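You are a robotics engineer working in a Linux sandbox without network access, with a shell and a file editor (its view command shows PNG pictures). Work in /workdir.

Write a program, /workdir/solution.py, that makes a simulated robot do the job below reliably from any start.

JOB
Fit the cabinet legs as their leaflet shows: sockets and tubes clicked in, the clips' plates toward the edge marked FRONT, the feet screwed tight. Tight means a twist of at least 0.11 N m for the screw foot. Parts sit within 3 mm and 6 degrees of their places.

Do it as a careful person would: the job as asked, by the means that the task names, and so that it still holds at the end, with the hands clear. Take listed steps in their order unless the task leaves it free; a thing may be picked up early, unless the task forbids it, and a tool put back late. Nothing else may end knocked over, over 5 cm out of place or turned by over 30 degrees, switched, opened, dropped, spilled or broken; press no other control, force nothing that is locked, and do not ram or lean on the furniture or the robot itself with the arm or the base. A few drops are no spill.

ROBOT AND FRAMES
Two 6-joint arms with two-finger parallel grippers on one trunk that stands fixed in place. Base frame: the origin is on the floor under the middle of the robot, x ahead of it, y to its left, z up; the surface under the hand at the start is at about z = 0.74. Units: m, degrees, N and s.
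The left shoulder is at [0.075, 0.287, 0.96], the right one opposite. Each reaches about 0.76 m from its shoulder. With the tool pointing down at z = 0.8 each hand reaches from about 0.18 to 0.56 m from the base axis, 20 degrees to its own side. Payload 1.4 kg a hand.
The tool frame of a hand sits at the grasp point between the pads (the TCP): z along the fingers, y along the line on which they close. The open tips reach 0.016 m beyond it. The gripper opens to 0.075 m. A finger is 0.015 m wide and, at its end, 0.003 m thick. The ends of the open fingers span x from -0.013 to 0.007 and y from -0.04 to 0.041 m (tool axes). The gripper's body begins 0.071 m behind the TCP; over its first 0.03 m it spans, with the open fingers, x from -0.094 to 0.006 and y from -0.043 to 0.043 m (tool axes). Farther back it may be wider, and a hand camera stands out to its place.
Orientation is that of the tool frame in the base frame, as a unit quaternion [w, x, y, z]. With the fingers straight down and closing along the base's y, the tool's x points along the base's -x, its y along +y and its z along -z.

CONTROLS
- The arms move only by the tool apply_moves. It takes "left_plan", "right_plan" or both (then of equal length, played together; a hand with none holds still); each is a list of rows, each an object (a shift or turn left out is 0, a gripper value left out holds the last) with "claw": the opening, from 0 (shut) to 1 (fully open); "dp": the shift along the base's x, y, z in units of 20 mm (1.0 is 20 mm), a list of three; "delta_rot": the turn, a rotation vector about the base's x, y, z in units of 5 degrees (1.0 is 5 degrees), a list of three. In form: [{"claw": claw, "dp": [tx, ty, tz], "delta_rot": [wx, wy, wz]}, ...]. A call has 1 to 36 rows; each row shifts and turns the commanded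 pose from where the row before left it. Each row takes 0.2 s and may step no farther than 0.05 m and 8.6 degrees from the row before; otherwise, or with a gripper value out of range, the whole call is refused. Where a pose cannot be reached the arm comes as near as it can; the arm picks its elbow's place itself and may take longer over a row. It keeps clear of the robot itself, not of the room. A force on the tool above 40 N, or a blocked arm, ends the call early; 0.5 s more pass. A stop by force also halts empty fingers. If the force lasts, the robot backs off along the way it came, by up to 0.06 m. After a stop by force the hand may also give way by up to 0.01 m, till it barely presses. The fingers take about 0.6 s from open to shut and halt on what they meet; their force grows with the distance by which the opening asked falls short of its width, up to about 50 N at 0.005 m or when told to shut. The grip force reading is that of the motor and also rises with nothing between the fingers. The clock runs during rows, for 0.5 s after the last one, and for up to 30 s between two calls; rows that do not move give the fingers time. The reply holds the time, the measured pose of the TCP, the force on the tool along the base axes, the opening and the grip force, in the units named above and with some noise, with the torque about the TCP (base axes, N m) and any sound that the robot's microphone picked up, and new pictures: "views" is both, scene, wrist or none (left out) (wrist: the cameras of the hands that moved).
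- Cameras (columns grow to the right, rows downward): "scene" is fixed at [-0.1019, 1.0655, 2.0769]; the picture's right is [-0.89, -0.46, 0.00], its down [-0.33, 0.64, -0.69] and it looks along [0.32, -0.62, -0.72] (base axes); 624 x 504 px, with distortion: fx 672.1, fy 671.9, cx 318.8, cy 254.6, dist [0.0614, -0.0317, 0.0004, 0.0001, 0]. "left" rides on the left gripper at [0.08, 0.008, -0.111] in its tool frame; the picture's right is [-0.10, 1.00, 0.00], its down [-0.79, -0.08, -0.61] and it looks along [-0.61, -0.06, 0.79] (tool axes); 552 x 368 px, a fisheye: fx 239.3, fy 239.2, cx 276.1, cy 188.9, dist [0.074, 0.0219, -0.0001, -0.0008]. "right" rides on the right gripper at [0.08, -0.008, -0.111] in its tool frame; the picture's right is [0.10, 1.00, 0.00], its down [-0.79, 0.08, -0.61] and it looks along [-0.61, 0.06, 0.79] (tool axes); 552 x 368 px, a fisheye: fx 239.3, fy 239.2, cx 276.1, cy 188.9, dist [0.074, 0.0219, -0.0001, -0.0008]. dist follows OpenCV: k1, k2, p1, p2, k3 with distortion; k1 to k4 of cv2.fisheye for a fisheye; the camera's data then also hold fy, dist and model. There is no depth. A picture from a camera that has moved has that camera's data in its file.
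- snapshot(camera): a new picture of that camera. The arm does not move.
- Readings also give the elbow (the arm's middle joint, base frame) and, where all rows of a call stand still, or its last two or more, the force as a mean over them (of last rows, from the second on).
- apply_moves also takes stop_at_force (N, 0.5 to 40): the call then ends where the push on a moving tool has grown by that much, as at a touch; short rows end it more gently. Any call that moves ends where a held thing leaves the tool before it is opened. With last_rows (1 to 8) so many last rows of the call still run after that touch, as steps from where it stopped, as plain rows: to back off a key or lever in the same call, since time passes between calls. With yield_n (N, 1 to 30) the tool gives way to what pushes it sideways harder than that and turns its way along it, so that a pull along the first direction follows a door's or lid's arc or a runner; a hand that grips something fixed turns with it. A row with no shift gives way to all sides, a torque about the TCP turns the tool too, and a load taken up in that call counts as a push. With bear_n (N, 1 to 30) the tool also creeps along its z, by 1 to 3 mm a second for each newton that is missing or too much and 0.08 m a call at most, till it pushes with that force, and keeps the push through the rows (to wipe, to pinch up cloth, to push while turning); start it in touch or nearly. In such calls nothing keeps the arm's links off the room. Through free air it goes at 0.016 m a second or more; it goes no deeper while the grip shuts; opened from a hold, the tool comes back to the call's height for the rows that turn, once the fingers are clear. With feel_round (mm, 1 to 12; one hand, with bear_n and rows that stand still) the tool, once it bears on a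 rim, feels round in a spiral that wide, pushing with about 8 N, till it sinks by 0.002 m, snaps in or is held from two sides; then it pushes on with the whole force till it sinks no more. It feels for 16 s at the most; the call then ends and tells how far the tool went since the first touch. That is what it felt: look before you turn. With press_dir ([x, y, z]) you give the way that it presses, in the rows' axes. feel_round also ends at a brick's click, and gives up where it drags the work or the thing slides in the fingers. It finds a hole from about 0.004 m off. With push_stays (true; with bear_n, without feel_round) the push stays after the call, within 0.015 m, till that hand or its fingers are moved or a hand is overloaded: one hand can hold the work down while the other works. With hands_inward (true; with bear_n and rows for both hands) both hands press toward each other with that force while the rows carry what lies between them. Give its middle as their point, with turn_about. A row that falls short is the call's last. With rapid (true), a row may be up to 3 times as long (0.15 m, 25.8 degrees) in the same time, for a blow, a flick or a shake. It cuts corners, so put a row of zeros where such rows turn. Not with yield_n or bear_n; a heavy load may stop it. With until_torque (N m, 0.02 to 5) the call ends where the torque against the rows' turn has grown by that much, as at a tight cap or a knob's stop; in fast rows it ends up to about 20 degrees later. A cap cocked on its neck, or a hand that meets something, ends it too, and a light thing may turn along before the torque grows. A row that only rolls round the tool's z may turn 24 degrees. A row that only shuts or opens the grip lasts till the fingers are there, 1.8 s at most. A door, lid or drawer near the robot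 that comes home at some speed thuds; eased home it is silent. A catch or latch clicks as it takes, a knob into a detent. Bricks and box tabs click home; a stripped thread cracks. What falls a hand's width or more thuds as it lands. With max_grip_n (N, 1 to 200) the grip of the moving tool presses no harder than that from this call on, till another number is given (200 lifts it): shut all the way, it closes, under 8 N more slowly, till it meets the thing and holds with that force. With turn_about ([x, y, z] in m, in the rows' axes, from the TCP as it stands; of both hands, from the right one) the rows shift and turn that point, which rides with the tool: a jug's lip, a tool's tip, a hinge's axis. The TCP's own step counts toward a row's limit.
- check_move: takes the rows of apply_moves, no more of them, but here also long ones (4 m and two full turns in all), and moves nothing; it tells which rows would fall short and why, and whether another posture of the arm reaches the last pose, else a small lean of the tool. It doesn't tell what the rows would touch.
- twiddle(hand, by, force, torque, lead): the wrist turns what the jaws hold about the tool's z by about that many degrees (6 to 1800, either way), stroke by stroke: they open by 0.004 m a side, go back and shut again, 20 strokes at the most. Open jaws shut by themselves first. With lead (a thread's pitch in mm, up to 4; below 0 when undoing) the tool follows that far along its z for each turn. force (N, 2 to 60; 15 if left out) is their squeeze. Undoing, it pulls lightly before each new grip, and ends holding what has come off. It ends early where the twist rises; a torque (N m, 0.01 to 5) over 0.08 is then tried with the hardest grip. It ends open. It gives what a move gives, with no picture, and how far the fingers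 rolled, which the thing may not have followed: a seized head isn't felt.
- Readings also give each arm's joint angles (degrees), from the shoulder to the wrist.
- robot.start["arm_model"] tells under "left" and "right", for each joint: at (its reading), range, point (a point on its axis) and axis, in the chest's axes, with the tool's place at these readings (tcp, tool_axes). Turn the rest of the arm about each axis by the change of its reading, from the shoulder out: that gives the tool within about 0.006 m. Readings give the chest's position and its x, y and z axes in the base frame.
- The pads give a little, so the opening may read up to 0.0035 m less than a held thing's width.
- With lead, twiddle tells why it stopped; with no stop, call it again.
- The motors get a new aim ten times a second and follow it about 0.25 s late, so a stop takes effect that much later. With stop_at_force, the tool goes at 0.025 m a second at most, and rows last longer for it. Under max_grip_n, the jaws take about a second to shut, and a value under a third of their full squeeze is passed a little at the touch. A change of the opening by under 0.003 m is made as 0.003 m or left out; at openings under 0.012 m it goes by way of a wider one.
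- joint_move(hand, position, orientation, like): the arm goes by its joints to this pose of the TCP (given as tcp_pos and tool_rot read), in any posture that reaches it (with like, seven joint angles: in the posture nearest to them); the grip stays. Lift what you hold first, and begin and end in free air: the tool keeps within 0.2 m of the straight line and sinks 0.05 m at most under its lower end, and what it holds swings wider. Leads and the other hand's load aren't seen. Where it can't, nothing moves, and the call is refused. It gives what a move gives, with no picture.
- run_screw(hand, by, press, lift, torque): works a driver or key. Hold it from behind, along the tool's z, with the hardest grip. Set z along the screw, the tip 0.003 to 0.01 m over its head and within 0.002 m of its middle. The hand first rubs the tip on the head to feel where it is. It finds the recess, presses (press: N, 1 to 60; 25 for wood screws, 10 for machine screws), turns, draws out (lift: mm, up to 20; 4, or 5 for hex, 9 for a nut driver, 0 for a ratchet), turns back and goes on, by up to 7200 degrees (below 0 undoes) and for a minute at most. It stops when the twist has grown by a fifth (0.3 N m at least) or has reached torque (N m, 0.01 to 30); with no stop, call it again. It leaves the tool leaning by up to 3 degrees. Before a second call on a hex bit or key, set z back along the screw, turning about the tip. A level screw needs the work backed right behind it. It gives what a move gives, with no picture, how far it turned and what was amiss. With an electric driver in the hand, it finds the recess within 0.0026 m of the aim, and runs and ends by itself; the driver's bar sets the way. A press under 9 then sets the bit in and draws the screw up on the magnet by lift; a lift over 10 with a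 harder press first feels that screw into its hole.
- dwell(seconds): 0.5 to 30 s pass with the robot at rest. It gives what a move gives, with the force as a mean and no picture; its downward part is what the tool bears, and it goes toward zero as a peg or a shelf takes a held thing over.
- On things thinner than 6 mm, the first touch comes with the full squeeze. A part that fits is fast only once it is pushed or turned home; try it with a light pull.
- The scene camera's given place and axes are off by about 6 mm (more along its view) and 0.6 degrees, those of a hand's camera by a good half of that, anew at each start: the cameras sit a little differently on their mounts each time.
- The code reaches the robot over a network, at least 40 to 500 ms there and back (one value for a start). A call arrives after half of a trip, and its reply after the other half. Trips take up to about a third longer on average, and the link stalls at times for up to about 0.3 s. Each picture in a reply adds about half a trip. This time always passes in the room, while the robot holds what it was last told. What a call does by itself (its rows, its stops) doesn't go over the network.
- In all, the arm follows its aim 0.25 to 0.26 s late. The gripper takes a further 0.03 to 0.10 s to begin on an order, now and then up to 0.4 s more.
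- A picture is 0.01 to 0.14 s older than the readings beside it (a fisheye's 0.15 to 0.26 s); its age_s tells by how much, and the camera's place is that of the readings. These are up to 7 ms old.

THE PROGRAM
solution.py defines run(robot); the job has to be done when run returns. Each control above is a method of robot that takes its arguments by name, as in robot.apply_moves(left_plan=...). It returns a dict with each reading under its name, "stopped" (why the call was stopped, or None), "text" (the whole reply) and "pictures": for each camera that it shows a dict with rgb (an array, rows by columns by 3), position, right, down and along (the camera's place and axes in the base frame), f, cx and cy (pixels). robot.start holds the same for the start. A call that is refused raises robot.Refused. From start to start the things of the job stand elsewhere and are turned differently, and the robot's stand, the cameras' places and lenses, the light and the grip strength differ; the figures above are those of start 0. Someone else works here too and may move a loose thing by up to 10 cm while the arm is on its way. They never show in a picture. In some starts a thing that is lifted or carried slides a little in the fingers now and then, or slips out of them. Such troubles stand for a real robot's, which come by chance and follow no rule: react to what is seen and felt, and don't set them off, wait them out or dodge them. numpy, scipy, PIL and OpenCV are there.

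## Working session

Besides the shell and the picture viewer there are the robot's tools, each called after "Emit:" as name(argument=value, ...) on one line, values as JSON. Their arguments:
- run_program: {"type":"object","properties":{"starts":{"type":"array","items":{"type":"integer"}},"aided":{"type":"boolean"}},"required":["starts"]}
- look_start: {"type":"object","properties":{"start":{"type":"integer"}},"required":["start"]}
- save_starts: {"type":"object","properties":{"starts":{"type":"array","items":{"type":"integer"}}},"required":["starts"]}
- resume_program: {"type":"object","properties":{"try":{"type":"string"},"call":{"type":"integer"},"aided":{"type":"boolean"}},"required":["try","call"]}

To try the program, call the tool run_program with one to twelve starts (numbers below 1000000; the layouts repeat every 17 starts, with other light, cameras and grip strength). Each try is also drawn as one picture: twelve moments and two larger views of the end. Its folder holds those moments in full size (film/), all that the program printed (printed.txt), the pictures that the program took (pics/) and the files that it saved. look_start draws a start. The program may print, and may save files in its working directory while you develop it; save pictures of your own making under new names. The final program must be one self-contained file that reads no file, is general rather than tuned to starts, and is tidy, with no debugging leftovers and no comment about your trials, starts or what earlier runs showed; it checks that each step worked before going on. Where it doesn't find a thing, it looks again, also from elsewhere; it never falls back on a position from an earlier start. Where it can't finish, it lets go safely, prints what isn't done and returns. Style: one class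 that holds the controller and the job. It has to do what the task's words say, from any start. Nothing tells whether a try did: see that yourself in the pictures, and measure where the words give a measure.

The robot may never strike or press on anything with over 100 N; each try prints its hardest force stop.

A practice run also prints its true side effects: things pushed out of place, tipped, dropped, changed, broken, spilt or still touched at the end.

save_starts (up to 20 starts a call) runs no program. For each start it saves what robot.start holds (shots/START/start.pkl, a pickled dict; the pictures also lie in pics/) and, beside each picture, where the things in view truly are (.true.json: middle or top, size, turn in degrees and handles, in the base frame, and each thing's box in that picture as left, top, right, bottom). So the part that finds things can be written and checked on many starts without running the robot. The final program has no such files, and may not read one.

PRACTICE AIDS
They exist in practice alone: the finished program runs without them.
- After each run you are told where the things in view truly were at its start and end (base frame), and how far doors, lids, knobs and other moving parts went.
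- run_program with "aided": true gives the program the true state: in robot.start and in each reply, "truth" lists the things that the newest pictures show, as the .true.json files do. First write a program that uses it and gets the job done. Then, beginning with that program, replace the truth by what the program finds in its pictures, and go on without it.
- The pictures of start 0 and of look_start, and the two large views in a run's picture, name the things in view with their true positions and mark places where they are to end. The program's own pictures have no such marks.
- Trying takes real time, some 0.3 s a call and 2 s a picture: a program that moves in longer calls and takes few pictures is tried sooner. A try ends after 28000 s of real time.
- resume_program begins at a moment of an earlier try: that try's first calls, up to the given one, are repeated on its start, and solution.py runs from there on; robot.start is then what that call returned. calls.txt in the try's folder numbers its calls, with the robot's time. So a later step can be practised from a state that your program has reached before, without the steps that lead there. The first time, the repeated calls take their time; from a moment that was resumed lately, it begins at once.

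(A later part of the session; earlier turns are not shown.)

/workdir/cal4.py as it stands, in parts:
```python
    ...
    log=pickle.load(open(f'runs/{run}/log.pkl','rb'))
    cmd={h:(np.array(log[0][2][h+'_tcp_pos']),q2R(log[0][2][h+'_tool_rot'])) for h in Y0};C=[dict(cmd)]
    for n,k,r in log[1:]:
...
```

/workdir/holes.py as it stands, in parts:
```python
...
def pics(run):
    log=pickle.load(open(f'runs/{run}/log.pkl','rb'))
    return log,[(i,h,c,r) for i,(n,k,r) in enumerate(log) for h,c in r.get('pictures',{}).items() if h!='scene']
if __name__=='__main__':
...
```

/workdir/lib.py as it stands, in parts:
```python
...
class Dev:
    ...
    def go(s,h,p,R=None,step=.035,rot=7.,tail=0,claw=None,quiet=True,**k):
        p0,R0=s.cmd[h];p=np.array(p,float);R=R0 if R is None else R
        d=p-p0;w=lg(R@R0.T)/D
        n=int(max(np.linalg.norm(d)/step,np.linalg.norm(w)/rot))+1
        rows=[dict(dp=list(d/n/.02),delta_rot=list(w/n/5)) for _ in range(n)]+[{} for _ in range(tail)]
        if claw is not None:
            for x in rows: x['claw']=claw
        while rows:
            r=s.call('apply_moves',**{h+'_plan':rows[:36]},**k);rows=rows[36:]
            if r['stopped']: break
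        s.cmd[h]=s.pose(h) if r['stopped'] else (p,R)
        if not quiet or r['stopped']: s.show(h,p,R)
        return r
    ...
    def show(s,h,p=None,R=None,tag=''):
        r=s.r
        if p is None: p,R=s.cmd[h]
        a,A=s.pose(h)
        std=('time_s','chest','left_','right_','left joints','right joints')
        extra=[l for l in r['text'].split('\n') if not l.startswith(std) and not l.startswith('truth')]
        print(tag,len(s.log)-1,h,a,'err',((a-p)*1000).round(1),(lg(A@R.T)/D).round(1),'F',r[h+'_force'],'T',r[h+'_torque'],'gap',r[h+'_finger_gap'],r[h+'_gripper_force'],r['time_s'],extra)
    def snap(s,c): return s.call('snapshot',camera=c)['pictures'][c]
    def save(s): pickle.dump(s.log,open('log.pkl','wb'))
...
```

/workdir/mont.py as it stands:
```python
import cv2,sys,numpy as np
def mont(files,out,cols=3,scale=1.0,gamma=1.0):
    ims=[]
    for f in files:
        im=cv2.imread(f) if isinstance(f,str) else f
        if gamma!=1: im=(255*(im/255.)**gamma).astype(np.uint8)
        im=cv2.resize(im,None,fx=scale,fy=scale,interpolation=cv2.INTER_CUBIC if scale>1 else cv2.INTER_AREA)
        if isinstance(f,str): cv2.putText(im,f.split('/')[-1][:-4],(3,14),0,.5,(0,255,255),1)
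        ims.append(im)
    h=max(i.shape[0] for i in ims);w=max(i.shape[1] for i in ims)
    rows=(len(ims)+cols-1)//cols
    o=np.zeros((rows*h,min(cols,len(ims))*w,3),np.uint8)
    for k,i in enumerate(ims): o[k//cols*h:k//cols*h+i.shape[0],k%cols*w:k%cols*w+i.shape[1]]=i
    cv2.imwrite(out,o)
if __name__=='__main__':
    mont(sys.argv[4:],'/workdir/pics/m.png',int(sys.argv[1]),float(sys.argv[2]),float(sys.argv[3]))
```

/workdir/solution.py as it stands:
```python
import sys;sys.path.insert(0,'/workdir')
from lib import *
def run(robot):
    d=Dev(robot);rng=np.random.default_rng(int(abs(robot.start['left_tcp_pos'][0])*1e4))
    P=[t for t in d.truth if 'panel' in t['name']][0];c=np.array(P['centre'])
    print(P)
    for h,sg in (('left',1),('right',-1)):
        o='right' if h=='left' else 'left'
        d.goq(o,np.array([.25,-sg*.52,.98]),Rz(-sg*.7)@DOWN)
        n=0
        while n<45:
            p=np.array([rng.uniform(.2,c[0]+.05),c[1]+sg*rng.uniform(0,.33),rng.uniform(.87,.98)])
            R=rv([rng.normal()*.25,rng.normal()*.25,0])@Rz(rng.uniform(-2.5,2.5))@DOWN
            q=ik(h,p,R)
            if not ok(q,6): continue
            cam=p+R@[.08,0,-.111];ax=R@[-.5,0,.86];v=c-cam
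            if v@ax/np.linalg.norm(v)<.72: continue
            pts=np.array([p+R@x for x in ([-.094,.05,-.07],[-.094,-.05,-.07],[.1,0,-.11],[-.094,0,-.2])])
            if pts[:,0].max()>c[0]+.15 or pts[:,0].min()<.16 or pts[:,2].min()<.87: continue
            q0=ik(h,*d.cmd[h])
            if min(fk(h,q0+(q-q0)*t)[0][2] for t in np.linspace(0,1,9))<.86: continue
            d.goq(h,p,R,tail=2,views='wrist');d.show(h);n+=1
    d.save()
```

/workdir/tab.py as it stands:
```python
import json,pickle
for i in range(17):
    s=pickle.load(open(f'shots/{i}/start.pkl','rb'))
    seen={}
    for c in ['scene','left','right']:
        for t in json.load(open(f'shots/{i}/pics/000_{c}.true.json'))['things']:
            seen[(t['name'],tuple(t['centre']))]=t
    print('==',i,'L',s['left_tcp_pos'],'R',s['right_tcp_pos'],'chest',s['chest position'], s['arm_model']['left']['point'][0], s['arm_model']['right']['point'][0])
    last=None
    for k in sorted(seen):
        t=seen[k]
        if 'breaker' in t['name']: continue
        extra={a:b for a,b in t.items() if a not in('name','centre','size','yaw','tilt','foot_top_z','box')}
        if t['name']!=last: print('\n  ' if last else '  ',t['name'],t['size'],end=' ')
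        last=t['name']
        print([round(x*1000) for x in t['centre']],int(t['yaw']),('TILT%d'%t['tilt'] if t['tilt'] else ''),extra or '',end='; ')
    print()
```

```bash
mkdir -p /workdir/src; cd /workdir
cat > src/geo.py <<'E'
import itertools

import cv2
import numpy as np
from scipy import ndimage

DEG = np.pi / 180
UP = np.array([0.0, 0.0, 1.0])
HANDS = ("left", "right")


# ---------------------------------------------------------------- geometry

def rotation(v):
    """Rotation matrices of rotation vectors."""
    v = np.asarray(v, float)
    angle = np.linalg.norm(v, axis=-1)[..., None, None] + 1e-12
    k = np.zeros(v.shape[:-1] + (3, 3))
    k[..., 0, 1], k[..., 0, 2], k[..., 1, 2] = -v[..., 2], v[..., 1], -v[..., 0]
    k = k - np.swapaxes(k, -1, -2)
    return np.eye(3) + np.sin(angle) / angle * k + (1 - np.cos(angle)) / angle ** 2 * (k @ k)


def rotvec(r):
    """Rotation vectors of rotation matrices (turns under half a circle)."""
    s = 0.5 * np.stack([r[..., 2, 1] - r[..., 1, 2], r[..., 0, 2] - r[..., 2, 0],
                        r[..., 1, 0] - r[..., 0, 1]], -1)
    sine = np.linalg.norm(s, axis=-1, keepdims=True) + 1e-12
    cosine = (r[..., 0, 0] + r[..., 1, 1] + r[..., 2, 2] - 1)[..., None] / 2
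    return s * np.arctan2(sine, cosine) / sine


def frame(p=(0, 0, 0), r=np.eye(3)):
    """4 x 4 poses of positions and rotation matrices."""
    p, r = np.asarray(p, float), np.asarray(r, float)
    t = np.zeros(np.broadcast_shapes(p.shape[:-1], r.shape[:-2]) + (4, 4))
    t[..., :3, :3], t[..., :3, 3], t[..., 3, 3] = r, p, 1
    return t


def turn(x=0.0, y=0.0, z=0.0):
    return frame(r=rotation([x, y, z]))


def shift(x=0.0, y=0.0, z=0.0):
    return frame([x, y, z])


def inverse(t):
    r = np.swapaxes(t[..., :3, :3], -1, -2)
    return frame(-(r @ t[..., :3, 3:])[..., 0], r)


def apply(t, points):
    return np.asarray(points) @ t[:3, :3].T + t[:3, 3]


def twist(v):
    v = np.asarray(v, float)
    return frame(v[..., :3], rotation(v[..., 3:]))


def untwist(t):
    return np.concatenate([t[..., :3, 3], rotvec(t[..., :3, :3])], -1)


def unit(v):
    return v / (np.linalg.norm(v, axis=-1, keepdims=True) + 1e-12)


def wrap(angle, period=2 * np.pi):
    return (angle + period / 2) % period - period / 2


def heading(t):
    return np.arctan2(t[1, 0] - t[0, 1], t[0, 0] + t[1, 1])


def angle_between(a, b):
    return np.arctan2(np.linalg.norm(np.cross(a, b)), np.dot(a, b))


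def aligning(a, b):
    """The smallest rotation that takes direction a to direction b."""
    return rotation(unit(np.cross(a, b)) * angle_between(a, b))


def blend(a, b, f):
    f = np.asarray(f, float)[..., None]
    return frame(a[:3, 3] + f * (b[:3, 3] - a[:3, 3]),
                 rotation(f * rotvec(b[:3, :3] @ a[:3, :3].T)) @ a[:3, :3])


def gauss_newton(residuals, x, steps=5):
    """Least squares on a function that takes a batch of parameter vectors."""
    for _ in range(steps):
        r = residuals(np.vstack([x, x + 1e-5 * np.eye(len(x))]))
        jacobian = (r[1:] - r[0]).T / 1e-5
        x = x - np.linalg.solve(jacobian.T @ jacobian + 1e-9 * np.eye(len(x)), jacobian.T @ r[0])
    return x, jacobian.T @ jacobian


# ---------------------------------------------------------------- the arms

FINGERS_DOWN = turn(y=np.pi)
ARM_BASE = {"left": np.array([0.06, 0.3, 0.96]), "right": np.array([0.06, -0.3, 0.96])}
LINKS = np.array([[0, 0, 0], [0.02, 0, 0], [0, 0, 0.264], [0.245, 0, 0.06], [0, 0, -0.0739], [0, 0, 0]])
JOINT_AXES = np.array([[0, 0, 1.0], [0, 1, 0], [0, 1, 0], [0, 1, 0], [-1, 0, 0], [0, 0, -1]])
JOINT_ZERO = np.array([0, 0, 90, 90, 90, 0]) * DEG
JOINT_LOW = np.array([-140, -88, 19, -88, 2, -118]) * DEG
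JOINT_HIGH = np.array([140, 118, 175, 88, 178, 118]) * DEG
WRIST_TO_TCP = np.array([0.044, 0, 0.1664])

# An arm's errors, as mean and spread: joint zeros, play, sag per N m, shift and lean of each link,
# and the seat of the camera.
ERROR_MEAN = np.concatenate([
    np.zeros(6), np.array([-0.11, -0.03, -0.01, -0.08, -0.12, -0.22]) * DEG,
    np.array([0, 0.04, 0, 0.45, 0.4, 0]) * DEG, np.zeros(18), [0, 0.8 * DEG, 0], np.zeros(21)])
ERROR_SPREAD = np.concatenate([
    np.array([0.8, 0.8, 0.8, 2.5, 2.5, 2.5]) * DEG, np.array([0.03, 0.03, 0.02, 0.03, 0.04, 0.07]) * DEG,
    np.array([0.001, 0.03, 0.05, 0.3, 0.4, 0.01]) * DEG, [0.002] * 3, [0.0006] * 15,
    [0.5 * DEG] * 3, [0.15 * DEG] * 15, [0.0035] * 3, [0.4 * DEG] * 3])


def link_frames(hand, q, errors=None):
    """The frames of the six links and of the tool for joint angles q."""
    t, frames = frame(ARM_BASE[hand]), []
    for j in range(6):
        link = frame(LINKS[j], rotation((q[..., j, None] - JOINT_ZERO[j]) * JOINT_AXES[j]))
        if errors is not None:
            t = t @ frame(errors[..., 18 + 3 * j:21 + 3 * j], rotation(errors[..., 36 + 3 * j:39 + 3 * j]))
        t = t @ link
        frames.append(t)
    return frames + [t @ FINGERS_DOWN @ frame(WRIST_TO_TCP)]


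def forward(hand, q):
    return link_frames(hand, q)[-1]


def backward(hand, t):
    """Joint angles that reach tool poses t with the elbow up; NaN where they are too far."""
    wrist = t[..., :3, 3] - t[..., :3, :3] @ WRIST_TO_TCP - ARM_BASE[hand]
    q1 = np.arctan2(wrist[..., 1], wrist[..., 0])
    m = rotation(-q1[..., None] * UP) @ t[..., :3, :3] @ FINGERS_DOWN[:3, :3]
    pitch = np.arctan2(m[..., 0, 2], m[..., 2, 2])
    out = np.hypot(wrist[..., 0], wrist[..., 1]) - LINKS[1, 0] - LINKS[4, 2] * np.sin(pitch)
    up = wrist[..., 2] - LINKS[4, 2] * np.cos(pitch)
    upper, fore = LINKS[2, 2], np.linalg.norm(LINKS[3])
    cosine = (out ** 2 + up ** 2 - upper ** 2 - fore ** 2) / (2 * upper * fore)
    bend = np.arccos(np.where(np.abs(cosine) <= 1, cosine, np.nan))
    q2 = np.arctan2(out, up) - np.arctan2(fore * np.sin(bend), upper + fore * np.cos(bend))
    q3 = bend + np.arctan2(LINKS[3, 2], LINKS[3, 0])
    return np.stack([q1, q2, q3, pitch + np.pi - q2 - q3, np.pi / 2 + np.arcsin(np.clip(m[..., 1, 2], -1, 1)),
                     -np.arctan2(m[..., 1, 0], m[..., 1, 1])], -1)


def joint_margin(q):
    """How far the nearest joint is from its end; negative where there is no solution."""
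    return np.nan_to_num(np.minimum(q - JOINT_LOW, JOINT_HIGH - q).min(-1), nan=-1.0)


def gravity_torques(hand, q):
    frames = link_frames(hand, q)
    at = [f[..., :3, 3] for f in frames]
    masses = [(1, 1.5, (at[1] + at[2]) / 2), (2, 1.0, (at[2] + at[3]) / 2), (3, 0.9, at[4]),
              (5, 0.8, (frames[6] @ [-0.035, 0, -0.1, 1])[..., :3])]
    torques = np.zeros(q.shape)
    for link, mass, place in masses:
        for j in range(1, link + 1):
            axis = frames[j][..., :3, :3] @ JOINT_AXES[j]
            torques[..., j] += (axis * np.cross(place - at[j], -9.81 * mass * UP)).sum(-1)
    return torques


def true_tool(hand, q, play, errors, torques=None):
    """Where the tool truly is when the motors read q."""
    torques = gravity_torques(hand, q) if torques is None else torques
    q = q + errors[..., :6] + errors[..., 6:12] * play + errors[..., 12:18] * torques
    return link_frames(hand, q, errors)[-1]


# ---------------------------------------------------------------- cameras

def project(lens, x):
    """Pixels of points given in the camera's frame."""
    k = lens["dist"]
    if lens["model"] == "fisheye":
        r = np.hypot(x[..., 0], x[..., 1]) + 1e-12
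        a = np.arctan2(r, x[..., 2])
        s = a * a
        scale = a * (1 + s * (k[0] + s * (k[1] + s * (k[2] + s * k[3])))) / r
    else:
        depth = np.maximum(x[..., 2], 1e-3)
        s = np.minimum((x[..., 0] ** 2 + x[..., 1] ** 2) / depth ** 2, 1.0)
        scale = (1 + s * (k[0] + s * (k[1] + s * k[4]))) / depth
    return np.stack([lens["f"] * x[..., 0] * scale + lens["cx"] - 0.5,
                     lens["fy"] * x[..., 1] * scale + lens["cy"] - 0.5], -1)


def rays(lens, uv):
    """Unit directions, in the camera's frame, of pixels."""
    k = lens["dist"]
    x, y = (uv[..., 0] + 0.5 - lens["cx"]) / lens["f"], (uv[..., 1] + 0.5 - lens["cy"]) / lens["fy"]
    seen = np.hypot(x, y) + 1e-12
    terms = (k[0], k[1], k[2], k[3]) if lens["model"] == "fisheye" else (k[0], k[1], k[4], 0.0)
    a = np.linspace(0, 1.6 if lens["model"] == "fisheye" else 1.0, 800)
    a = np.interp(seen, a * (1 + sum(c * a ** (2 * i + 2) for i, c in enumerate(terms))), a)
    if lens["model"] != "fisheye":
        a = np.arctan(a)
    return np.stack([x / seen * np.sin(a), y / seen * np.sin(a), np.cos(a)], -1)


def sample(image, uv):
    """Bilinear values of an image at pixels of any shape."""
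    flat = uv.reshape(-1, 2).astype(np.float32)
    count = len(flat)
    flat = np.resize(flat, (count // 1000 + 1, 1000, 2))
    values = cv2.remap(image, flat, None, cv2.INTER_LINEAR, borderMode=cv2.BORDER_REPLICATE)
    return values.reshape((-1,) + image.shape[2:])[:count].reshape(uv.shape[:-1] + image.shape[2:])


def dark_spots(rgb):
    """Middles of small dark spots on a pale ground."""
    grey = cv2.GaussianBlur(rgb.astype(np.float32).mean(2), (0, 0), 0.6)
    ground = cv2.morphologyEx(grey, cv2.MORPH_CLOSE, cv2.getStructuringElement(cv2.MORPH_ELLIPSE, (33, 33)))
    _, labels, stats, _ = cv2.connectedComponentsWithStats((grey < 0.62 * ground).astype(np.uint8))
    square, cross = np.ones((3, 3), np.uint8), cv2.getStructuringElement(cv2.MORPH_CROSS, (3, 3))
    spots = []
    for i, (x, y, w, h, area) in enumerate(stats):
        if not (5 <= area <= 700 and area > 0.5 * w * h and max(w, h) <= 3 * min(w, h)
                and 4 <= x <= grey.shape[1] - w - 4 and 4 <= y <= grey.shape[0] - h - 4):
            continue
        box = np.s_[y - 4:y + h + 4, x - 4:x + w + 4]
        spot = cv2.dilate(cv2.dilate((labels[box] == i).astype(np.uint8), square), cross)
        around = grey[box][cv2.dilate(spot, square) > spot]
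        level = np.median(around)
        weight = np.clip((0.85 * level - grey[box]) / (0.3 * level), 0, 1) * spot
        if level > 35 and around.min() > 0.7 * level and weight.sum() > 1:
            rows, columns = np.mgrid[box]
            spots.append([(weight * columns).sum() / weight.sum(), (weight * rows).sum() / weight.sum()])
    return np.array(spots).reshape(-1, 2)
E
cat > core0.py <<'E'
import sys,pickle;sys.path.insert(0,'/workdir')
from src.geo import *
from scipy.spatial.transform import Rotation as Rot
from types import SimpleNamespace as NS
np.set_printoptions(precision=4,suppress=True,linewidth=200)
HOLES=np.array([[sx*.125+a*.014,y+b*.014,0] for y in (-.072,.072) for sx in(-1,1) for a in(-1,1) for b in(-1,1)])
def campose(c): return frame(c['position'],Rot.from_matrix(np.array([c['right'],c['down'],c['along']]).T).as_matrix())
def truth_pose(t): return frame(t['centre'],rotation(UP*t['yaw']*DEG))
class Core:
    def __init__(s,robot):
        s.robot=robot;s.reply=robot.start;s.calls=0
        s.errors={h:ERROR_MEAN.copy() for h in HANDS};s.play={h:np.zeros(6) for h in HANDS}
        s.aim={h:s.read(h) for h in HANDS};s.q={h:backward(h,s.aim[h]) for h in HANDS}
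        s.mount={};s.sights=[];s.views=[];s.truth=robot.start.get('truth');s.panel=None
    def save(s,name='state'):
        pickle.dump({k:v for k,v in s.__dict__.items() if k!='robot'},open(name+'.pkl','wb'));s.log('saved',name,'at call',s.calls)
    @classmethod
    def load(c,robot,path):
        s=c.__new__(c);s.__dict__.update(pickle.load(open(path,'rb')));s.robot=robot;return s
    def log(s,*a): print(*a,file=open('dbg.txt','a'))
    def read(s,h):
        w,x,y,z=s.reply[h+'_tool_rot'];return frame(s.reply[h+'_tcp_pos'],Rot.from_quat([x,y,z,w]).as_matrix())
    def tool(s,h): return true_tool(h,s.q[h],s.play[h],s.errors[h])
    def note(s,h,q):
        s.play[h]=np.clip(s.play[h]+np.nan_to_num(q-s.q[h])/np.maximum(-ERROR_MEAN[6:12],1e-3),-1,1);s.q[h]=q
    def call(s,name,**k):
        r=getattr(s.robot,name)(**k);s.calls+=1
        if 'truth' in r: s.now=r['truth']
        if 'left_tcp_pos' in r:
            s.reply=r
            for h in HANDS:
                q=backward(h,s.read(h))
                if np.isfinite(q).all(): s.note(h,q)
        s.last=r
        return r
    def show(s,h,tag=''):
        r=s.reply;std=('time_s','chest','left_','right_','left joints','right joints','truth')
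        T=s.tool(h);e=s.read(h)
        s.log(tag,'#%d'%s.calls,h,(T[:3,3]*1000).round(1),'z',(T[:3,2]/DEG).round(1)[:2],'lag',((s.aim[h][:3,3]-e[:3,3])*1000).round(1),'F',r[h+'_force'],'T',r[h+'_torque'],'gap',r[h+'_finger_gap'],r[h+'_gripper_force'],'t',r['time_s'],[l for l in r['text'].split('\n') if not l.startswith(std)])
    def command_for(s,h,T):
        C=T.copy()
        for _ in range(4):
            q=backward(h,C)
            if not np.isfinite(q).all(): return None
            C=C@inverse(true_tool(h,q,0,s.errors[h]))@T
        return C
    def rows(s,path,h,claw=None):
        out=[];a=s.aim[h]
        for b in path:
            out.append(dict(dp=((b[:3,3]-a[:3,3])/.02).tolist(),delta_rot=(rotvec(b[:3,:3]@a[:3,:3].T)/5/DEG).tolist()));a=b
            if claw is not None: out[-1]['claw']=claw
        return out
    def play_path(s,h,path,claw=None,tail=0,**k):
        path=list(path)+[path[-1]]*tail
        while path:
            part,path=path[:36],path[36:]
            r=s.call('apply_moves',**{h+'_plan':s.rows(part,h,claw)},**{a:b for a,b in k.items() if a!='views' or not path})
            s.aim[h]=s.read(h) if r['stopped'] else part[-1]
            if r['stopped']: s.show(h,'STOP');break
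        return r
    def line(s,h,T,step=.03,raw=False,**k):
        C=T if raw else s.command_for(h,T);A=s.aim[h];d=untwist(inverse(A)@C)
        n=int(max(np.linalg.norm(d[:3])/step,np.linalg.norm(d[3:])/(7*DEG)))+1
        return s.play_path(h,blend(A,C,np.arange(1,n+1)/n),**k)
    def swing(s,h,T,**k):
        q0=backward(h,s.aim[h]);q1=backward(h,s.command_for(h,T));assert joint_margin(q1)>0,(q1/DEG)
        P=forward(h,q0+(q1-q0)*np.linspace(0,1,41)[:,None]);d=untwist(inverse(P[:-1])@P[1:])
        n=int(40*max(np.linalg.norm(d[:,:3],axis=1).max()/.04,np.linalg.norm(d[:,3:],axis=1).max()/(8*DEG)))+1
        return s.play_path(h,forward(h,q0+(q1-q0)*np.arange(1,n+1)[:,None]/n),**k)
    def settle(s,h,T,tol=.0004,n=4):
        for _ in range(n):
            N=s.tool(h);d=T[:3,3]-N[:3,3];w=rotvec(T[:3,:3]@N[:3,:3].T)
            if np.linalg.norm(d)<tol and np.linalg.norm(w)<.5*DEG: break
            A=s.aim[h];s.play_path(h,[frame(A[:3,3]+.7*d,rotation(.7*w)@A[:3,:3])],tail=1)
    def grip(s,h,claw,n=1,**k): return s.call('apply_moves',**{h+'_plan':[dict(claw=claw)]+[{}]*(n-1)},**k)
    def view(s,h,fresh=True):
        c=(s.call('snapshot',camera=h) if fresh else s.last)['pictures'][h];G=campose(c)
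        if h=='scene': v=NS(lens={k:x for k,x in c.items() if k!='rgb'},rgb=c['rgb'],hand=None,pose=G,call=s.calls);s.views.append(v);return v
        s.mount.setdefault(h,[]).append(inverse(s.read(h))@G)
        M=s.given_mount(h);R=(G@inverse(M))[:3,:3];q=backward(h,frame(s.read(h)[:3,3],R))
        v=NS(lens={k:x for k,x in c.items() if k!='rgb'},rgb=c['rgb'],hand=h,q=q,play=s.play[h].copy(),gap=s.reply[h+'_finger_gap'],call=s.calls,truth=s.last.get('truth'))
        s.place_view(v);s.views.append(v);return v
    def given_mount(s,h):
        m=np.array(s.mount[h]);return frame(m[:,:3,3].mean(0),Rot.from_matrix(m[:,:3,:3]).mean().as_matrix())
    def cam_mount(s,h): return s.given_mount(h)@twist(s.errors[h][54:])
    def place_view(s,v):
        v.tool=true_tool(v.hand,v.q,v.play,s.errors[v.hand]);v.pose=v.tool@s.cam_mount(v.hand)
    def sight(s,v,P=None):
        """camera pose in the panel frame from holes"""
        P=s.panel if P is None else P
        uv=dark_spots(v.rgb);C=inverse(P)@v.pose;d=rays(v.lens,uv)@C[:3,:3].T;keep=d[:,2]<-.15;uv,d=uv[keep],d[keep]
        X=(C[:3,3]-d*C[2,3]/d[:,2:]);Dm=np.linalg.norm(X[:,None]-X[None],axis=2);idx=[];pix=[]
        for i in range(len(X)):
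            for t in itertools.combinations([j for j in range(i+1,len(X)) if .017<Dm[i,j]<.05],3):
                k=[i,*t];e=np.sort(Dm[np.ix_(k,k)][np.triu_indices(4,1)]);m=X[k].mean(0)
                if e[0]>.02 and e[3]<.037 and e[3]/e[0]<1.3 and e[4]>1.15*e[3] and e[5]<1.25*e[4] and abs(abs(m[0])-.125)<.06 and abs(abs(m[1])-.072)<.06:
                    for j in k: idx.append((m[1]>0)*8+(m[0]>0)*4+(X[j,0]>m[0])*2+(X[j,1]>m[1]));pix.append(uv[j])
        if len(idx)<8 or len(set(idx))<len(idx): return None
        H=np.c_[HOLES[idx],np.ones(len(idx))];pix=np.array(pix)
        f=lambda x:(project(v.lens,np.swapaxes(inverse(C@twist(x))@H.T,1,2)[...,:3])-pix).reshape(len(x),-1)
        x,I=gauss_newton(f,np.zeros(6));rms=np.sqrt((f(x[None])**2).mean())
        if rms>.3: return None
        v.seen=C@twist(x);v.cov=np.linalg.inv(I)*.15**2;return v.seen
    def calibrate(s):
        S={h:[v for v in s.sights if v.hand==h] for h in HANDS};pre={}
        for h in HANDS:
            if not S[h]: continue
            q=np.array([v.q for v in S[h]]);M=s.given_mount(h);C=forward(h,q)@M
            J=np.swapaxes(untwist(inverse(C)[:,None]@forward(h,q[:,None]+np.diag([.05,.04,.04,.07,.08,.12])*DEG)@M),1,2)
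            cov=np.array([v.cov for v in S[h]])+J@np.swapaxes(J,1,2)+np.diag([.0002]*3+[.03*DEG]*3)**2
            pre[h]=(q,np.array([v.play for v in S[h]]),gravity_torques(h,q),M,np.array([v.seen for v in S[h]]),np.linalg.inv(np.linalg.cholesky(cov)))
        P0=s.panel
        def f(x):
            P=P0@frame(x[:,120:123]*[.01,.01,0],rotation(x[:,122:123]*UP*.02));out=[x[:,:120],x[:,120:]*.01]
            for i,h in enumerate(HANDS):
                if h not in pre: continue
                q,play,tau,M,seen,W=pre[h];e=(ERROR_MEAN+ERROR_SPREAD*x[:,60*i:60*i+60])[:,None]
                C=true_tool(h,q,play,e,tau)@M@twist(e[...,54:])
                out.append((W@untwist(inverse(C)@P[:,None]@seen)[...,None]).reshape(len(x),-1))
            return np.hstack(out)
        x,_=gauss_newton(f,np.r_[np.concatenate([(s.errors[h]-ERROR_MEAN)/ERROR_SPREAD for h in HANDS]),0,0,0],4)
        for i,h in enumerate(HANDS): s.errors[h]=ERROR_MEAN+ERROR_SPREAD*x[60*i:60*i+60]
        s.panel=P0@frame(x[120:]*[.01,.01,0],rotation(x[122]*UP*.02))
        for v in s.views:
            if v.hand: s.place_view(v)
        r=f(x[None])[0];return np.sqrt((r[123:]**2).mean()),np.sqrt((r[:120]**2).sum())
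def tool_at(p,yaw=0.,tilt=0.):
    """yaw about vertical; tilt>0 leans the hand toward its camera side (fingers point outward)"""
    return frame(p)@turn(z=yaw)@turn(y=-tilt)@FINGERS_DOWN
E
cat > cv1.py <<'E'
from core0 import *
import time
for run in ['003_start0','003_start8','003_start13']:
    log=pickle.load(open(f'runs/{run}/log.pkl','rb'))
    class R: start=log[0][2]
    s=Core(R);T=[t for t in s.truth if 'panel' in t['name']][0];P=truth_pose(T)@shift(z=.009);s.panel=P
    for n,k,r in log[1:]:
        R.x=staticmethod(lambda r=r:r);s.call('x')
        for h in r['pictures']: v=s.view(h,False)
    good=[v for v in s.views if s.sight(v) is not None]
    for N in (3,5,8,12,20):
        s.sights=sum([[v for v in good if v.hand==h][:N] for h in HANDS],[]);s.errors={h:ERROR_MEAN.copy() for h in HANDS};s.panel=P
        t=time.time();c=s.calibrate();t=time.time()-t
        E=[]
        for v in good:
            if any(v is w for w in s.sights) or v.cov[:3,:3].trace()>.001**2: continue
            A=s.panel@v.seen@inverse(s.cam_mount(v.hand));E.append(np.r_[(A[:3,3]-v.tool[:3,3])*1000,rotvec(A[:3,:3]@v.tool[:3,:3].T)/DEG])
        print(run,len(good),N,np.round(c,2),round(t,2),'test rms',np.sqrt((np.array(E)**2).mean(0)).round(2),'panel',(untwist(inverse(P)@s.panel)*[1e3,1e3,1,1,1,1/DEG])[[0,1,5]].round(1),'mount',[(s.given_mount(h)[:3,:3]@s.errors[h][54:57]*1000).round(1) for h in HANDS])
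E
python3 cv1.py
```

```text
003_start0 57 3 [0.4  4.06] 0.09 test rms [1.83 1.7  1.24 0.37 0.28 0.14] panel [-3.4  3.8  0.1] mount [array([-0.7,  0.3, -3.2]), array([0.2, 3.1, 0.7])]
003_start0 57 5 [0.44 4.77] 0.09 test rms [0.76 0.47 0.76 0.22 0.17 0.07] panel [-3.4  2.4  0.1] mount [array([ 1.1,  0. , -4.6]), array([ 0. ,  2.9, -2.3])]
003_start0 57 8 [0.51 4.77] 0.1 test rms [0.93 0.47 0.84 0.24 0.14 0.06] panel [-3.1  2.3  0.2] mount [array([ 1.2,  0.1, -4.7]), array([ 0. ,  2.7, -3. ])]
003_start0 57 12 [0.64 6.07] 0.1 test rms [0.7  0.1  0.66 0.06 0.12 0.06] panel [-2.8  2.5  0. ] mount [array([ 0.7, -0. , -5.9]), array([ 0.4,  2.6, -3.7])]
003_start0 57 20 [0.68 6.62] 0.12 test rms [0.44 0.04 0.71 0.05 0.09 0.04] panel [-4.6  3.3  0.3] mount [array([ 0.5,  0.2, -6.2]), array([ 0.3,  2.6, -4. ])]
003_start8 66 3 [0.43 5.04] 0.09 test rms [1.31 1.11 1.12 0.33 0.25 0.27] panel [ 6.5  2.  -1.8] mount [array([ 0.5,  4.4, -3.4]), array([ 2.6, -1.3,  0.1])]
003_start8 66 5 [0.58 6.07] 0.09 test rms [0.57 1.06 0.65 0.31 0.15 0.12] panel [ 9.2  2.1 -1.9] mount [array([ 0.6,  4.6, -4.5]), array([ 2. , -1. , -2.7])]
003_start8 66 8 [0.58 7.09] 0.09 test rms [0.5  0.83 0.76 0.14 0.14 0.14] panel [ 8.   2.6 -1.8] mount [array([ 0.4,  4.9, -4.5]), array([ 1.3, -1.7, -2.7])]
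003_start8 66 12 [0.61 7.39] 0.1 test rms [0.52 0.86 0.87 0.15 0.13 0.07] panel [ 8.1  2.7 -1.8] mount [array([ 0.5,  4.7, -4.3]), array([ 1.3, -1.8, -1.8])]
003_start8 66 20 [0.73 7.63] 0.12 test rms [0.53 0.55 0.69 0.11 0.18 0.09] panel [ 7.4  2.4 -1.7] mount [array([ 0.6,  4.3, -3.3]), array([ 1.2, -1.8, -3. ])]
003_start13 61 3 [0.56 4.4 ] 0.09 test rms [2.23 3.1  2.09 0.25 0.26 0.12] panel [-9.8  8.7  0.7] mount [array([-4.8, -0.7,  1.7]), array([-1.1, -1.7, -0.7])]
003_start13 61 5 [0.63 5.81] 0.09 test rms [0.97 1.38 1.03 0.2  0.31 0.08] panel [-11.6   4.8   1.2] mount [array([-4.4, -0.6,  7.5]), array([-1.1, -1.4, -1.4])]
003_start13 61 8 [0.72 6.81] 0.09 test rms [0.52 0.61 0.38 0.23 0.05 0.12] panel [-13.8   4.8   1.8] mount [array([-4.9,  0.3,  8.8]), array([-0.9, -1.3, -1.4])]
003_start13 61 12 [0.74 7.25] 0.1 test rms [0.55 0.39 0.42 0.22 0.05 0.13] panel [-14.3   4.4   1.9] mount [array([-4.9,  0.3,  8. ]), array([-0.9, -1.5, -1.3])]
003_start13 61 20 [0.81 7.38] 0.12 test rms [0.64 0.48 0.21 0.25 0.01 0.13] panel [-14.    5.4   1.8] mount [array([-4.8,  0.4,  8.5]), array([-1.1, -1.5, -0.1])]
```

```bash
cd /workdir; cat >> core0.py <<'E'
def calib_routine(s,N=8):
    T=[t for t in s.truth if 'panel' in t['name']][0];s.P_true=truth_pose(T)@shift(z=.009);s.panel=s.P_true.copy();c=s.panel[:3,3]
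    rng=np.random.default_rng(1)
    for h,sg in (('right',-1),('left',1)):
        o='right' if h=='left' else 'left'
        s.swing(o,tool_at([.25,-sg*.52,.98],-sg*.7));n=0
        while n<N:
            p=np.array([rng.uniform(.2,c[0]+.05),c[1]+sg*rng.uniform(0,.3),rng.uniform(.87,.98)])
            T=frame(p,rotation([rng.normal()*.25,rng.normal()*.25,0]))@turn(z=rng.uniform(-2.5,2.5))@FINGERS_DOWN
            q=backward(h,T)
            if joint_margin(q)<9*DEG: continue
            v=c-apply(T,[.08,0,-.111])
            if v@T[:3,:3]@[-.3,0,.95]/np.linalg.norm(v)<.85: continue
            pts=apply(T,[[-.094,.05,-.07],[-.094,-.05,-.07],[.1,0,-.11],[-.094,0,-.2]])
            if pts[:,0].max()>c[0]+.15 or pts[:,0].min()<.16 or pts[:,2].min()<.87: continue
            if forward(h,s.q[h]+(q-s.q[h])*np.linspace(0,1,9)[:,None])[:,2,3].min()<.86: continue
            s.swing(h,T,tail=2,views='wrist');v=s.view(h,False)
            if s.sight(v) is not None: s.sights.append(v);n+=1;r=s.calibrate()
    s.log('calib',r);s.map=s.panel@inverse(s.P_true)
    s.things=[dict(t,pose=s.map@truth_pose(t)) for t in s.truth]
def near(s,name,x,y): return min((t for t in s.things if name in t['name']),key=lambda t:np.hypot(t['centre'][0]-x,t['centre'][1]-y))
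E
cat > solution.py <<'E'
import sys;sys.path.insert(0,'/workdir')
from core0 import *
def run(robot):
    s=Core(robot);calib_routine(s);s.save('cal')
    for name,x,y,z,yaw in (('socket',.568,.247,.779,-1.5),('tube',.373,.271,.815,0.),('clip',.277,.241,.758,-0.1)):
        t=near(s,name,x,y);p=t['pose'][:3,3].copy();p[2]=z
        if name=='clip': p=apply(t['pose'],[0,.008,0]);p[2]=z
        h='left';G=tool_at(p,yaw)
        s.swing(h,shift(z=.9-z)@G,tail=1);s.view(h);s.line(h,shift(z=.03)@G);s.settle(h,shift(z=.03)@G);s.view(h)
        s.line(h,G,step=.01);s.settle(h,G);s.show(h,'at '+name);s.view(h)
        s.grip(h,0.,2,max_grip_n=30);s.show(h,'grip');s.view(h)
        s.line(h,shift(z=.9-z)@G);s.view(h)
        H=tool_at([.40,.06,.97],-1.2);s.swing(h,H,tail=1);s.view(h);s.show(h,'held')
        for pitch,yy in ((0,0),(-.35,-.02)):
            z_=unit(np.array([.35,.93,0]));x_=np.cross(z_,UP)*-1
            R=rotation(np.cross(z_,UP)*-pitch)@np.array([x_,np.cross(z_,x_),z_]).T
            s.swing('right',frame(np.array([.40,.06,.945+yy])-z_*.06,R),tail=2);s.view('right')
        s.swing('right',tool_at([.3,-.3,.98]))
        s.swing(h,shift(z=.9-z)@G);s.line(h,shift(z=.003)@G);s.settle(h,G);s.grip(h,1.,2);s.line(h,shift(z=.9-z)@G)
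    s.save()
E
python3 - <<'E'
import sys;sys.path.insert(0,'/workdir')
from core0 import *
for pitch,yy in ((0,0),(-.35,-.02)):
    z_=unit(np.array([.35,.93,0]));x_=np.cross(z_,UP)*-1
    R=rotation(np.cross(z_,UP)*-pitch)@np.array([x_,np.cross(z_,x_),z_]).T
    print(R,backward('right',frame(np.array([.40,.06,.945+yy])-z_*.06,R))/DEG)
print(backward('left',tool_at([.568,.247,.9],-1.5))/DEG,backward('left',tool_at([.568,.247,.779],-1.5))/DEG,backward('left',tool_at([.568,.247,.9],-2.))/DEG)
E
```

```text
[[-0.9359  0.      0.3522]
 [ 0.3522  0.      0.9359]
 [ 0.      1.      0.    ]] [ 23.7461  33.3493 139.4382 -82.7875  44.3697  90.    ]
[[-0.9359 -0.1208  0.3309]
 [ 0.3522 -0.3209  0.8792]
 [-0.      0.9394  0.3429]] [  24.9743   61.5238  128.0126 -126.6      48.908   108.5628]
[-10.734       nan      nan      nan  90.      75.2097] [-10.734   70.8833  39.0585  70.0583  90.      75.2097] [-10.7544  61.5901  29.6473  88.7626  90.     103.8372]
```

```bash
cd /workdir; python3 - <<'E'
s=open('solution.py').read()
s=s.replace(".779,-1.5)",".779,-1.8)").replace("((0,0),(-.35,-.02))","((0,0),(0,-.035))")
s=s.replace("h='left';G=tool_at(p,yaw)","h='left';G=tool_at(p,yaw);U=shift(x=-.03*(name=='socket'),z=.89-z)@G").replace("shift(z=.9-z)@G","U")
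s=s.replace("s.grip(h,0.,2,max_grip_n=30)","s.grip(h,0.,1,max_grip_n=30)").replace("s.line(h,U);s.view(h)\n","s.line(h,shift(z=.03)@G);s.line(h,U);s.view(h)\n").replace("s.swing(h,U);s.line(h,shift(z=.003)@G)","s.swing(h,U);s.line(h,shift(z=.03)@G);s.line(h,shift(z=.003)@G)").replace("s.grip(h,1.,2);s.line(h,U)","s.grip(h,1.);s.line(h,shift(z=.04)@G);s.line(h,U)")
open('solution.py','w').write(s)
E
```

```text
(no output)
```

Emit:
run_program(starts=[0], aided=true)

```text
start 0: the program crashed; ended at 85 s after 35 calls; force stops 0; side effects: wl socket2 is still touched; picture: runs/004_start0/film.png
truly, at the start (base frame, m): cabinet floor panel middle [0.422, -0.001, 0.749], turned -101.0 degrees; plinth clip middle [0.289, 0.318, 0.751], turned 157.0 degrees; plinth clip middle [0.277, 0.241, 0.751], turned -96.0 degrees; leg socket middle [0.58, 0.339, 0.759], turned -115.0 degrees; leg tube middle [0.445, 0.237, 0.782], turned -73.0 degrees; screw foot middle [0.278, -0.299, 0.759], turned -65.0 degrees; leg socket middle [0.634, -0.274, 0.759], turned -96.0 degrees; leg tube middle [0.454, 0.308, 0.782], turned -85.0 degrees; screw foot middle [0.537, -0.353, 0.759], turned 65.0 degrees; leg socket middle [0.568, 0.247, 0.759], turned -81.0 degrees; leg tube middle [0.373, 0.271, 0.782], turned -88.0 degrees; screw foot middle [0.549, -0.438, 0.759], turned -87.0 degrees; leg socket middle [0.521, -0.259, 0.759], turned 128.0 degrees; leg tube middle [0.368, 0.341, 0.782], turned -71.0 degrees; screw foot middle [0.418, -0.415, 0.759], turned 55.0 degrees; green lever breaker middle [0.375, -0.49, 0.778], turned -93.0 degrees
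truly, at the end (base frame, m): cabinet floor panel middle [0.422, -0.001, 0.749], turned -101.0 degrees; plinth clip middle [0.289, 0.318, 0.751], turned 157.0 degrees; plinth clip middle [0.277, 0.241, 0.751], turned -96.0 degrees; leg socket middle [0.58, 0.339, 0.759], turned -115.0 degrees; leg tube middle [0.445, 0.237, 0.782], turned -73.0 degrees; screw foot middle [0.278, -0.299, 0.759], turned -65.0 degrees; leg socket middle [0.634, -0.274, 0.759], turned -96.0 degrees; leg tube middle [0.454, 0.308, 0.782], turned -85.0 degrees; screw foot middle [0.537, -0.353, 0.759], turned 65.0 degrees; leg socket middle [0.541, 0.248, 0.869], turned -82.0 degrees; leg tube middle [0.373, 0.271, 0.782], turned -88.0 degrees; screw foot middle [0.549, -0.438, 0.759], turned -87.0 degrees; leg socket middle [0.521, -0.259, 0.759], turned 128.0 degrees; leg tube middle [0.368, 0.341, 0.782], turned -71.0 degrees; screw foot middle [0.418, -0.415, 0.759], turned 55.0 degrees; yellow lever breaker middle [0.36, -0.555, 0.778], turned -87.0 degrees
Traceback (most recent call last):
  File "solution.py", line 13, in run
    H=tool_at([.40,.06,.97],-1.2);s.swing(h,H,tail=1);s.view(h);s.show(h,'held')
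                                  ~~~~~~~^^^^^^^^^^^^
  File "/workdir/core0.py", line 66, in swing
    q0=backward(h,s.aim[h]);q1=backward(h,s.command_for(h,T));assert joint_margin(q1)>0,(q1/DEG)
                                                                     ^^^^^^^^^^^^^^^^^^
AssertionError: [-38.5432  46.0637  42.2676  92.1442  89.8769  28.2468]
```

```bash
cd /workdir; cat runs/004_start0/dbg.txt; python3 - <<'E'
s=open('solution.py').read()
s=s.replace("s=Core(robot);calib_routine(s);s.save('cal')","s=Core.load(robot,'/workdir/runs/004_start0/cal.pkl')")
s=s.replace("[.40,.06,.97],-1.2","[.40,.06,.94],-1.7").replace(".945+yy",".915+yy")
open('solution.py','w').write(s)
E
```

```text
calib (np.float64(0.8114539237885804), np.float64(5.475293065090751))
saved cal at call 19
at socket #29 left [571.8 249.5 779.1] z [-0.1 -0.1] lag [ 1.   0.  -2.5] F [-4.4, 1.8, 1.4] T [0.01, 0.05, -0.05] gap 0.075 0.1 t 80.2 []
grip #31 left [573.5 249.1 778. ] z [ 0.2 -0.2] lag [-0.6  0.5 -1.5] F [-11.3, 1.6, 0.9] T [0.02, -0.04, -0.04] gap 0.0366 29.4 t 82.6 []
```

Emit:
resume_program(try="004_start0", call=19, aided=true)

```text
start 0: the program crashed; ended at 90 s after 21 calls; force stops 0; side effects: wl socket2 is still touched; picture: runs/005_start0/film.png
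truly, at the start (base frame, m): cabinet floor panel middle [0.422, -0.001, 0.749], turned -101.0 degrees; plinth clip middle [0.289, 0.318, 0.751], turned 157.0 degrees; plinth clip middle [0.277, 0.241, 0.751], turned -96.0 degrees; leg socket middle [0.58, 0.339, 0.759], turned -115.0 degrees; leg tube middle [0.445, 0.237, 0.782], turned -73.0 degrees; screw foot middle [0.278, -0.299, 0.759], turned -65.0 degrees; leg socket middle [0.634, -0.274, 0.759], turned -96.0 degrees; leg tube middle [0.454, 0.308, 0.782], turned -85.0 degrees; screw foot middle [0.537, -0.353, 0.759], turned 65.0 degrees; leg socket middle [0.568, 0.247, 0.759], turned -81.0 degrees; leg tube middle [0.373, 0.271, 0.782], turned -88.0 degrees; screw foot middle [0.549, -0.438, 0.759], turned -87.0 degrees; leg socket middle [0.521, -0.259, 0.759], turned 128.0 degrees; leg tube middle [0.368, 0.341, 0.782], turned -71.0 degrees; screw foot middle [0.418, -0.415, 0.759], turned 55.0 degrees; green lever breaker middle [0.375, -0.49, 0.778], turned -93.0 degrees
truly, at the end (base frame, m): cabinet floor panel middle [0.422, -0.001, 0.749], turned -101.0 degrees; plinth clip middle [0.289, 0.318, 0.751], turned 157.0 degrees; plinth clip middle [0.277, 0.241, 0.751], turned -96.0 degrees; leg socket middle [0.58, 0.339, 0.759], turned -115.0 degrees; leg tube middle [0.445, 0.237, 0.782], turned -73.0 degrees; screw foot middle [0.278, -0.299, 0.759], turned -65.0 degrees; leg socket middle [0.634, -0.274, 0.759], turned -96.0 degrees; leg tube middle [0.454, 0.308, 0.782], turned -85.0 degrees; screw foot middle [0.537, -0.353, 0.759], turned 65.0 degrees; leg socket middle [0.395, 0.058, 0.919], turned -76.0 degrees; leg tube middle [0.373, 0.271, 0.782], turned -88.0 degrees; screw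 foot middle [0.549, -0.438, 0.759], turned -87.0 degrees; leg socket middle [0.521, -0.259, 0.759], turned 128.0 degrees; leg tube middle [0.368, 0.341, 0.782], turned -71.0 degrees; screw foot middle [0.418, -0.415, 0.759], turned 55.0 degrees; yellow lever breaker middle [0.36, -0.555, 0.778], turned -87.0 degrees
Traceback (most recent call last):
  File "solution.py", line 17, in run
    s.swing('right',frame(np.array([.40,.06,.915+yy])-z_*.06,R),tail=2);s.view('right')
    ~~~~~~~^^^^^^^^^^^^^^^^^^^^^^^^^^^^^^^^^^^^^^^^^^^^^^^^^^^^^^^^^^^^
  File "/workdir/core0.py", line 66, in swing
    q0=backward(h,s.aim[h]);q1=backward(h,s.command_for(h,T));assert joint_margin(q1)>0,(q1/DEG)
                                                                     ^^^^^^^^^^^^^^^^^^
AssertionError: [ 24.1113  41.149  137.8519 -89.4885  46.1535  87.8181]
```

```bash
cd /workdir; python3 - <<'E'
from core0 import *
for pitch,yy in ((.3,-.03),(.35,-.06),(.45,-.08)):
    z_=unit(np.array([.35,.93,0]));x_=np.cross(z_,UP)*-1
    R=rotation(np.cross(z_,UP)*-pitch)@np.array([x_,np.cross(z_,x_),z_]).T
    T=frame(np.array([.40,.06,.915+yy])-z_*.06,R);print(R[:,2],backward('right',T)/DEG,apply(T,[.08,0,-.111]))
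s=open('solution.py').read()
s=s.replace("((0,0),(0,-.035))","((.3,-.03),(.45,-.08))")
open('solution.py','w').write(s)
E
```

```text
[ 0.3365  0.8941 -0.2955] [ 24.656   30.0819 136.6898 -53.2458  47.7613  73.6879] [ 0.2666 -0.0672  0.9178]
[ 0.3309  0.8792 -0.3429] [ 24.9743  34.6873 135.6185 -53.2422  48.908   71.4372] [ 0.2673 -0.0656  0.8931]
[ 0.3172  0.8427 -0.435 ] [ 25.7356  35.0008 133.355  -44.6328  51.5793  67.4711] [ 0.2688 -0.0615  0.8833]
```

Emit:
resume_program(try="004_start0", call=19, aided=true)

```text
start 0: the program ran to its end; ended at 202 s after 108 calls; force stops 4, the hardest at 48 N; side effects: none; picture: runs/006_start0/film.png
truly, at the start (base frame, m): cabinet floor panel middle [0.422, -0.001, 0.749], turned -101.0 degrees; plinth clip middle [0.289, 0.318, 0.751], turned 157.0 degrees; plinth clip middle [0.277, 0.241, 0.751], turned -96.0 degrees; leg socket middle [0.58, 0.339, 0.759], turned -115.0 degrees; leg tube middle [0.445, 0.237, 0.782], turned -73.0 degrees; screw foot middle [0.278, -0.299, 0.759], turned -65.0 degrees; leg socket middle [0.634, -0.274, 0.759], turned -96.0 degrees; leg tube middle [0.454, 0.308, 0.782], turned -85.0 degrees; screw foot middle [0.537, -0.353, 0.759], turned 65.0 degrees; leg socket middle [0.568, 0.247, 0.759], turned -81.0 degrees; leg tube middle [0.373, 0.271, 0.782], turned -88.0 degrees; screw foot middle [0.549, -0.438, 0.759], turned -87.0 degrees; leg socket middle [0.521, -0.259, 0.759], turned 128.0 degrees; leg tube middle [0.368, 0.341, 0.782], turned -71.0 degrees; screw foot middle [0.418, -0.415, 0.759], turned 55.0 degrees; green lever breaker middle [0.375, -0.49, 0.778], turned -93.0 degrees
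truly, at the end (base frame, m): cabinet floor panel middle [0.422, -0.001, 0.749], turned -101.0 degrees; plinth clip middle [0.294, 0.264, 0.751], turned 169.0 degrees; plinth clip middle [0.263, 0.148, 0.751], turned -90.0 degrees; leg socket middle [0.58, 0.339, 0.759], turned -115.0 degrees; leg tube middle [0.445, 0.237, 0.782], turned -73.0 degrees; screw foot middle [0.278, -0.299, 0.759], turned -65.0 degrees; leg socket middle [0.634, -0.274, 0.759], turned -96.0 degrees; leg tube middle [0.454, 0.308, 0.782], turned -85.0 degrees; screw foot middle [0.537, -0.353, 0.759], turned 65.0 degrees; leg socket middle [0.569, 0.247, 0.759], turned -85.0 degrees; leg tube middle [0.386, 0.255, 0.756], turned -138.0 degrees; screw foot middle [0.549, -0.438, 0.759], turned -87.0 degrees; leg socket middle [0.521, -0.259, 0.759], turned 128.0 degrees; leg tube middle [0.368, 0.341, 0.782], turned -71.0 degrees; screw foot middle [0.418, -0.415, 0.759], turned 55.0 degrees; thick pine block middle [0.395, -0.28, 0.753], turned -90.0 degrees
```

```bash
cd /workdir; cat runs/006_start0/dbg.txt | cut -c1-330; cd runs/006_start0/pics; ls *.png | tr '\n' ' '; python3 /workdir/mont.py 4 0.8 0.7 $(ls *.png | grep -v '^000' | head -16)
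```

```text
at socket #32 left [571.6 249.4 779.8] z [ 0.2 -0.1] lag [2.7 0.5 3. ] F [11.5, -3.1, -1.3] T [-0.02, 0.04, -0.06] gap 0.075 0.0 t 83.1 []
grip #34 left [575.1 249.1 782.8] z [ 0.9 -0.2] lag [-0.7  0.2  0.4] F [11.9, -2.8, 0.8] T [-0.03, 0.11, 0.05] gap 0.0363 27.9 t 85.5 []
held #40 left [401.2  57.  936.2] z [-0.1 -0.1] lag [-0.2  3.6  3.5] F [7.0, -6.0, 1.0] T [-0.06, 0.0, -0.08] gap 0.0363 28.2 t 90.1 []
at tube #68 left [376.9 272.2 814.6] z [-0.1 -0.1] lag [ 1.7  1.4 -0.3] F [-5.3, 0.8, 0.4] T [-0.04, 0.07, 0.05] gap 0.075 0.0 t 127.5 []
grip #70 left [376.8 272.5 814.4] z [-0. -0.] lag [ 1.6  1.1 -0.4] F [0.7, 0.3, -0.3] T [-0.03, 0.04, 0.05] gap 0.0314 27.9 t 130.0 []
held #76 left [399.8  58.6 940.2] z [ 0.3 -0.5] lag [0.9 2.  0.1] F [-7.8, 5.7, -3.0] T [-0.09, -0.01, 0.07] gap 0.0314 28.2 t 135.8 []
STOP #100 left [292.2 268.9 773.3] z [1.2 9.8] lag [0. 0. 0.] F [-0.2, 0.5, 6.9] T [0.15, -0.75, 0.13] gap 0.0749 1.6 t 166.9 ['stops so far: 1, the hardest at 40 N', 'stopped in row 4 (left hand): the force on the tool passed its limit at 40 N (the readings are from after the stop); the commanded pose is now the measured one']
STOP #102 left [281.  274.8 771.7] z [-1.1 11.4] lag [0. 0. 0.] F [-3.6, 3.0, 7.5] T [0.0, -0.56, 0.15] gap 0.0749 0.7 t 169.0 ['stops so far: 2, the hardest at 48 N', 'stopped in row 2 (left hand): the force on the tool passed its limit at 48 N (the readings are from after the stop); the commanded pose is now the measured one']
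at clip #104 left [285.2 248.4 759.8] z [-0.8  2.3] lag [ 3.9 -1.7  0.5] F [-0.5, 0.7, 8.3] T [0.38, -0.27, 0.11] gap 0.0746 0.1 t 171.0 ['stops so far: 2, the hardest at 48 N']
grip #106 left [288.1 245.3 760.2] z [-0.4  1.1] lag [ 0.5  0.9 -0.2] F [1.4, 0.3, 7.3] T [-0.04, -0.23, 0.04] gap 0.0074 38.2 t 174.3 ['stops so far: 3, the hardest at 48 N', 'stopped in row 1 (left hand): the force on the tool passed its limit at 40 N (the readings are from after the stop); the commanded pose is now the measur
held #112 left [400.2  57.9 940. ] z [ 0.2 -0.1] lag [0.5 2.7 0.3] F [-7.1, 4.8, -2.5] T [-0.1, -0.01, 0.05] gap 0.0072 38.2 t 180.1 ['stops so far: 3, the hardest at 48 N']
saved state at call 127
030_left.png 033_left.png 040_left.png 047_left.png 049_left.png 052_left.png 055_left.png 057_right.png 060_right.png 076_left.png 083_left.png 090_left.png 092_left.png 095_left.png 098_left.png 100_right.png 102_right.png 117_left.png 124_left.png 131_left.png 133_left.png 136_left.png 139_left.png 141_right.png 143_right.png 
```

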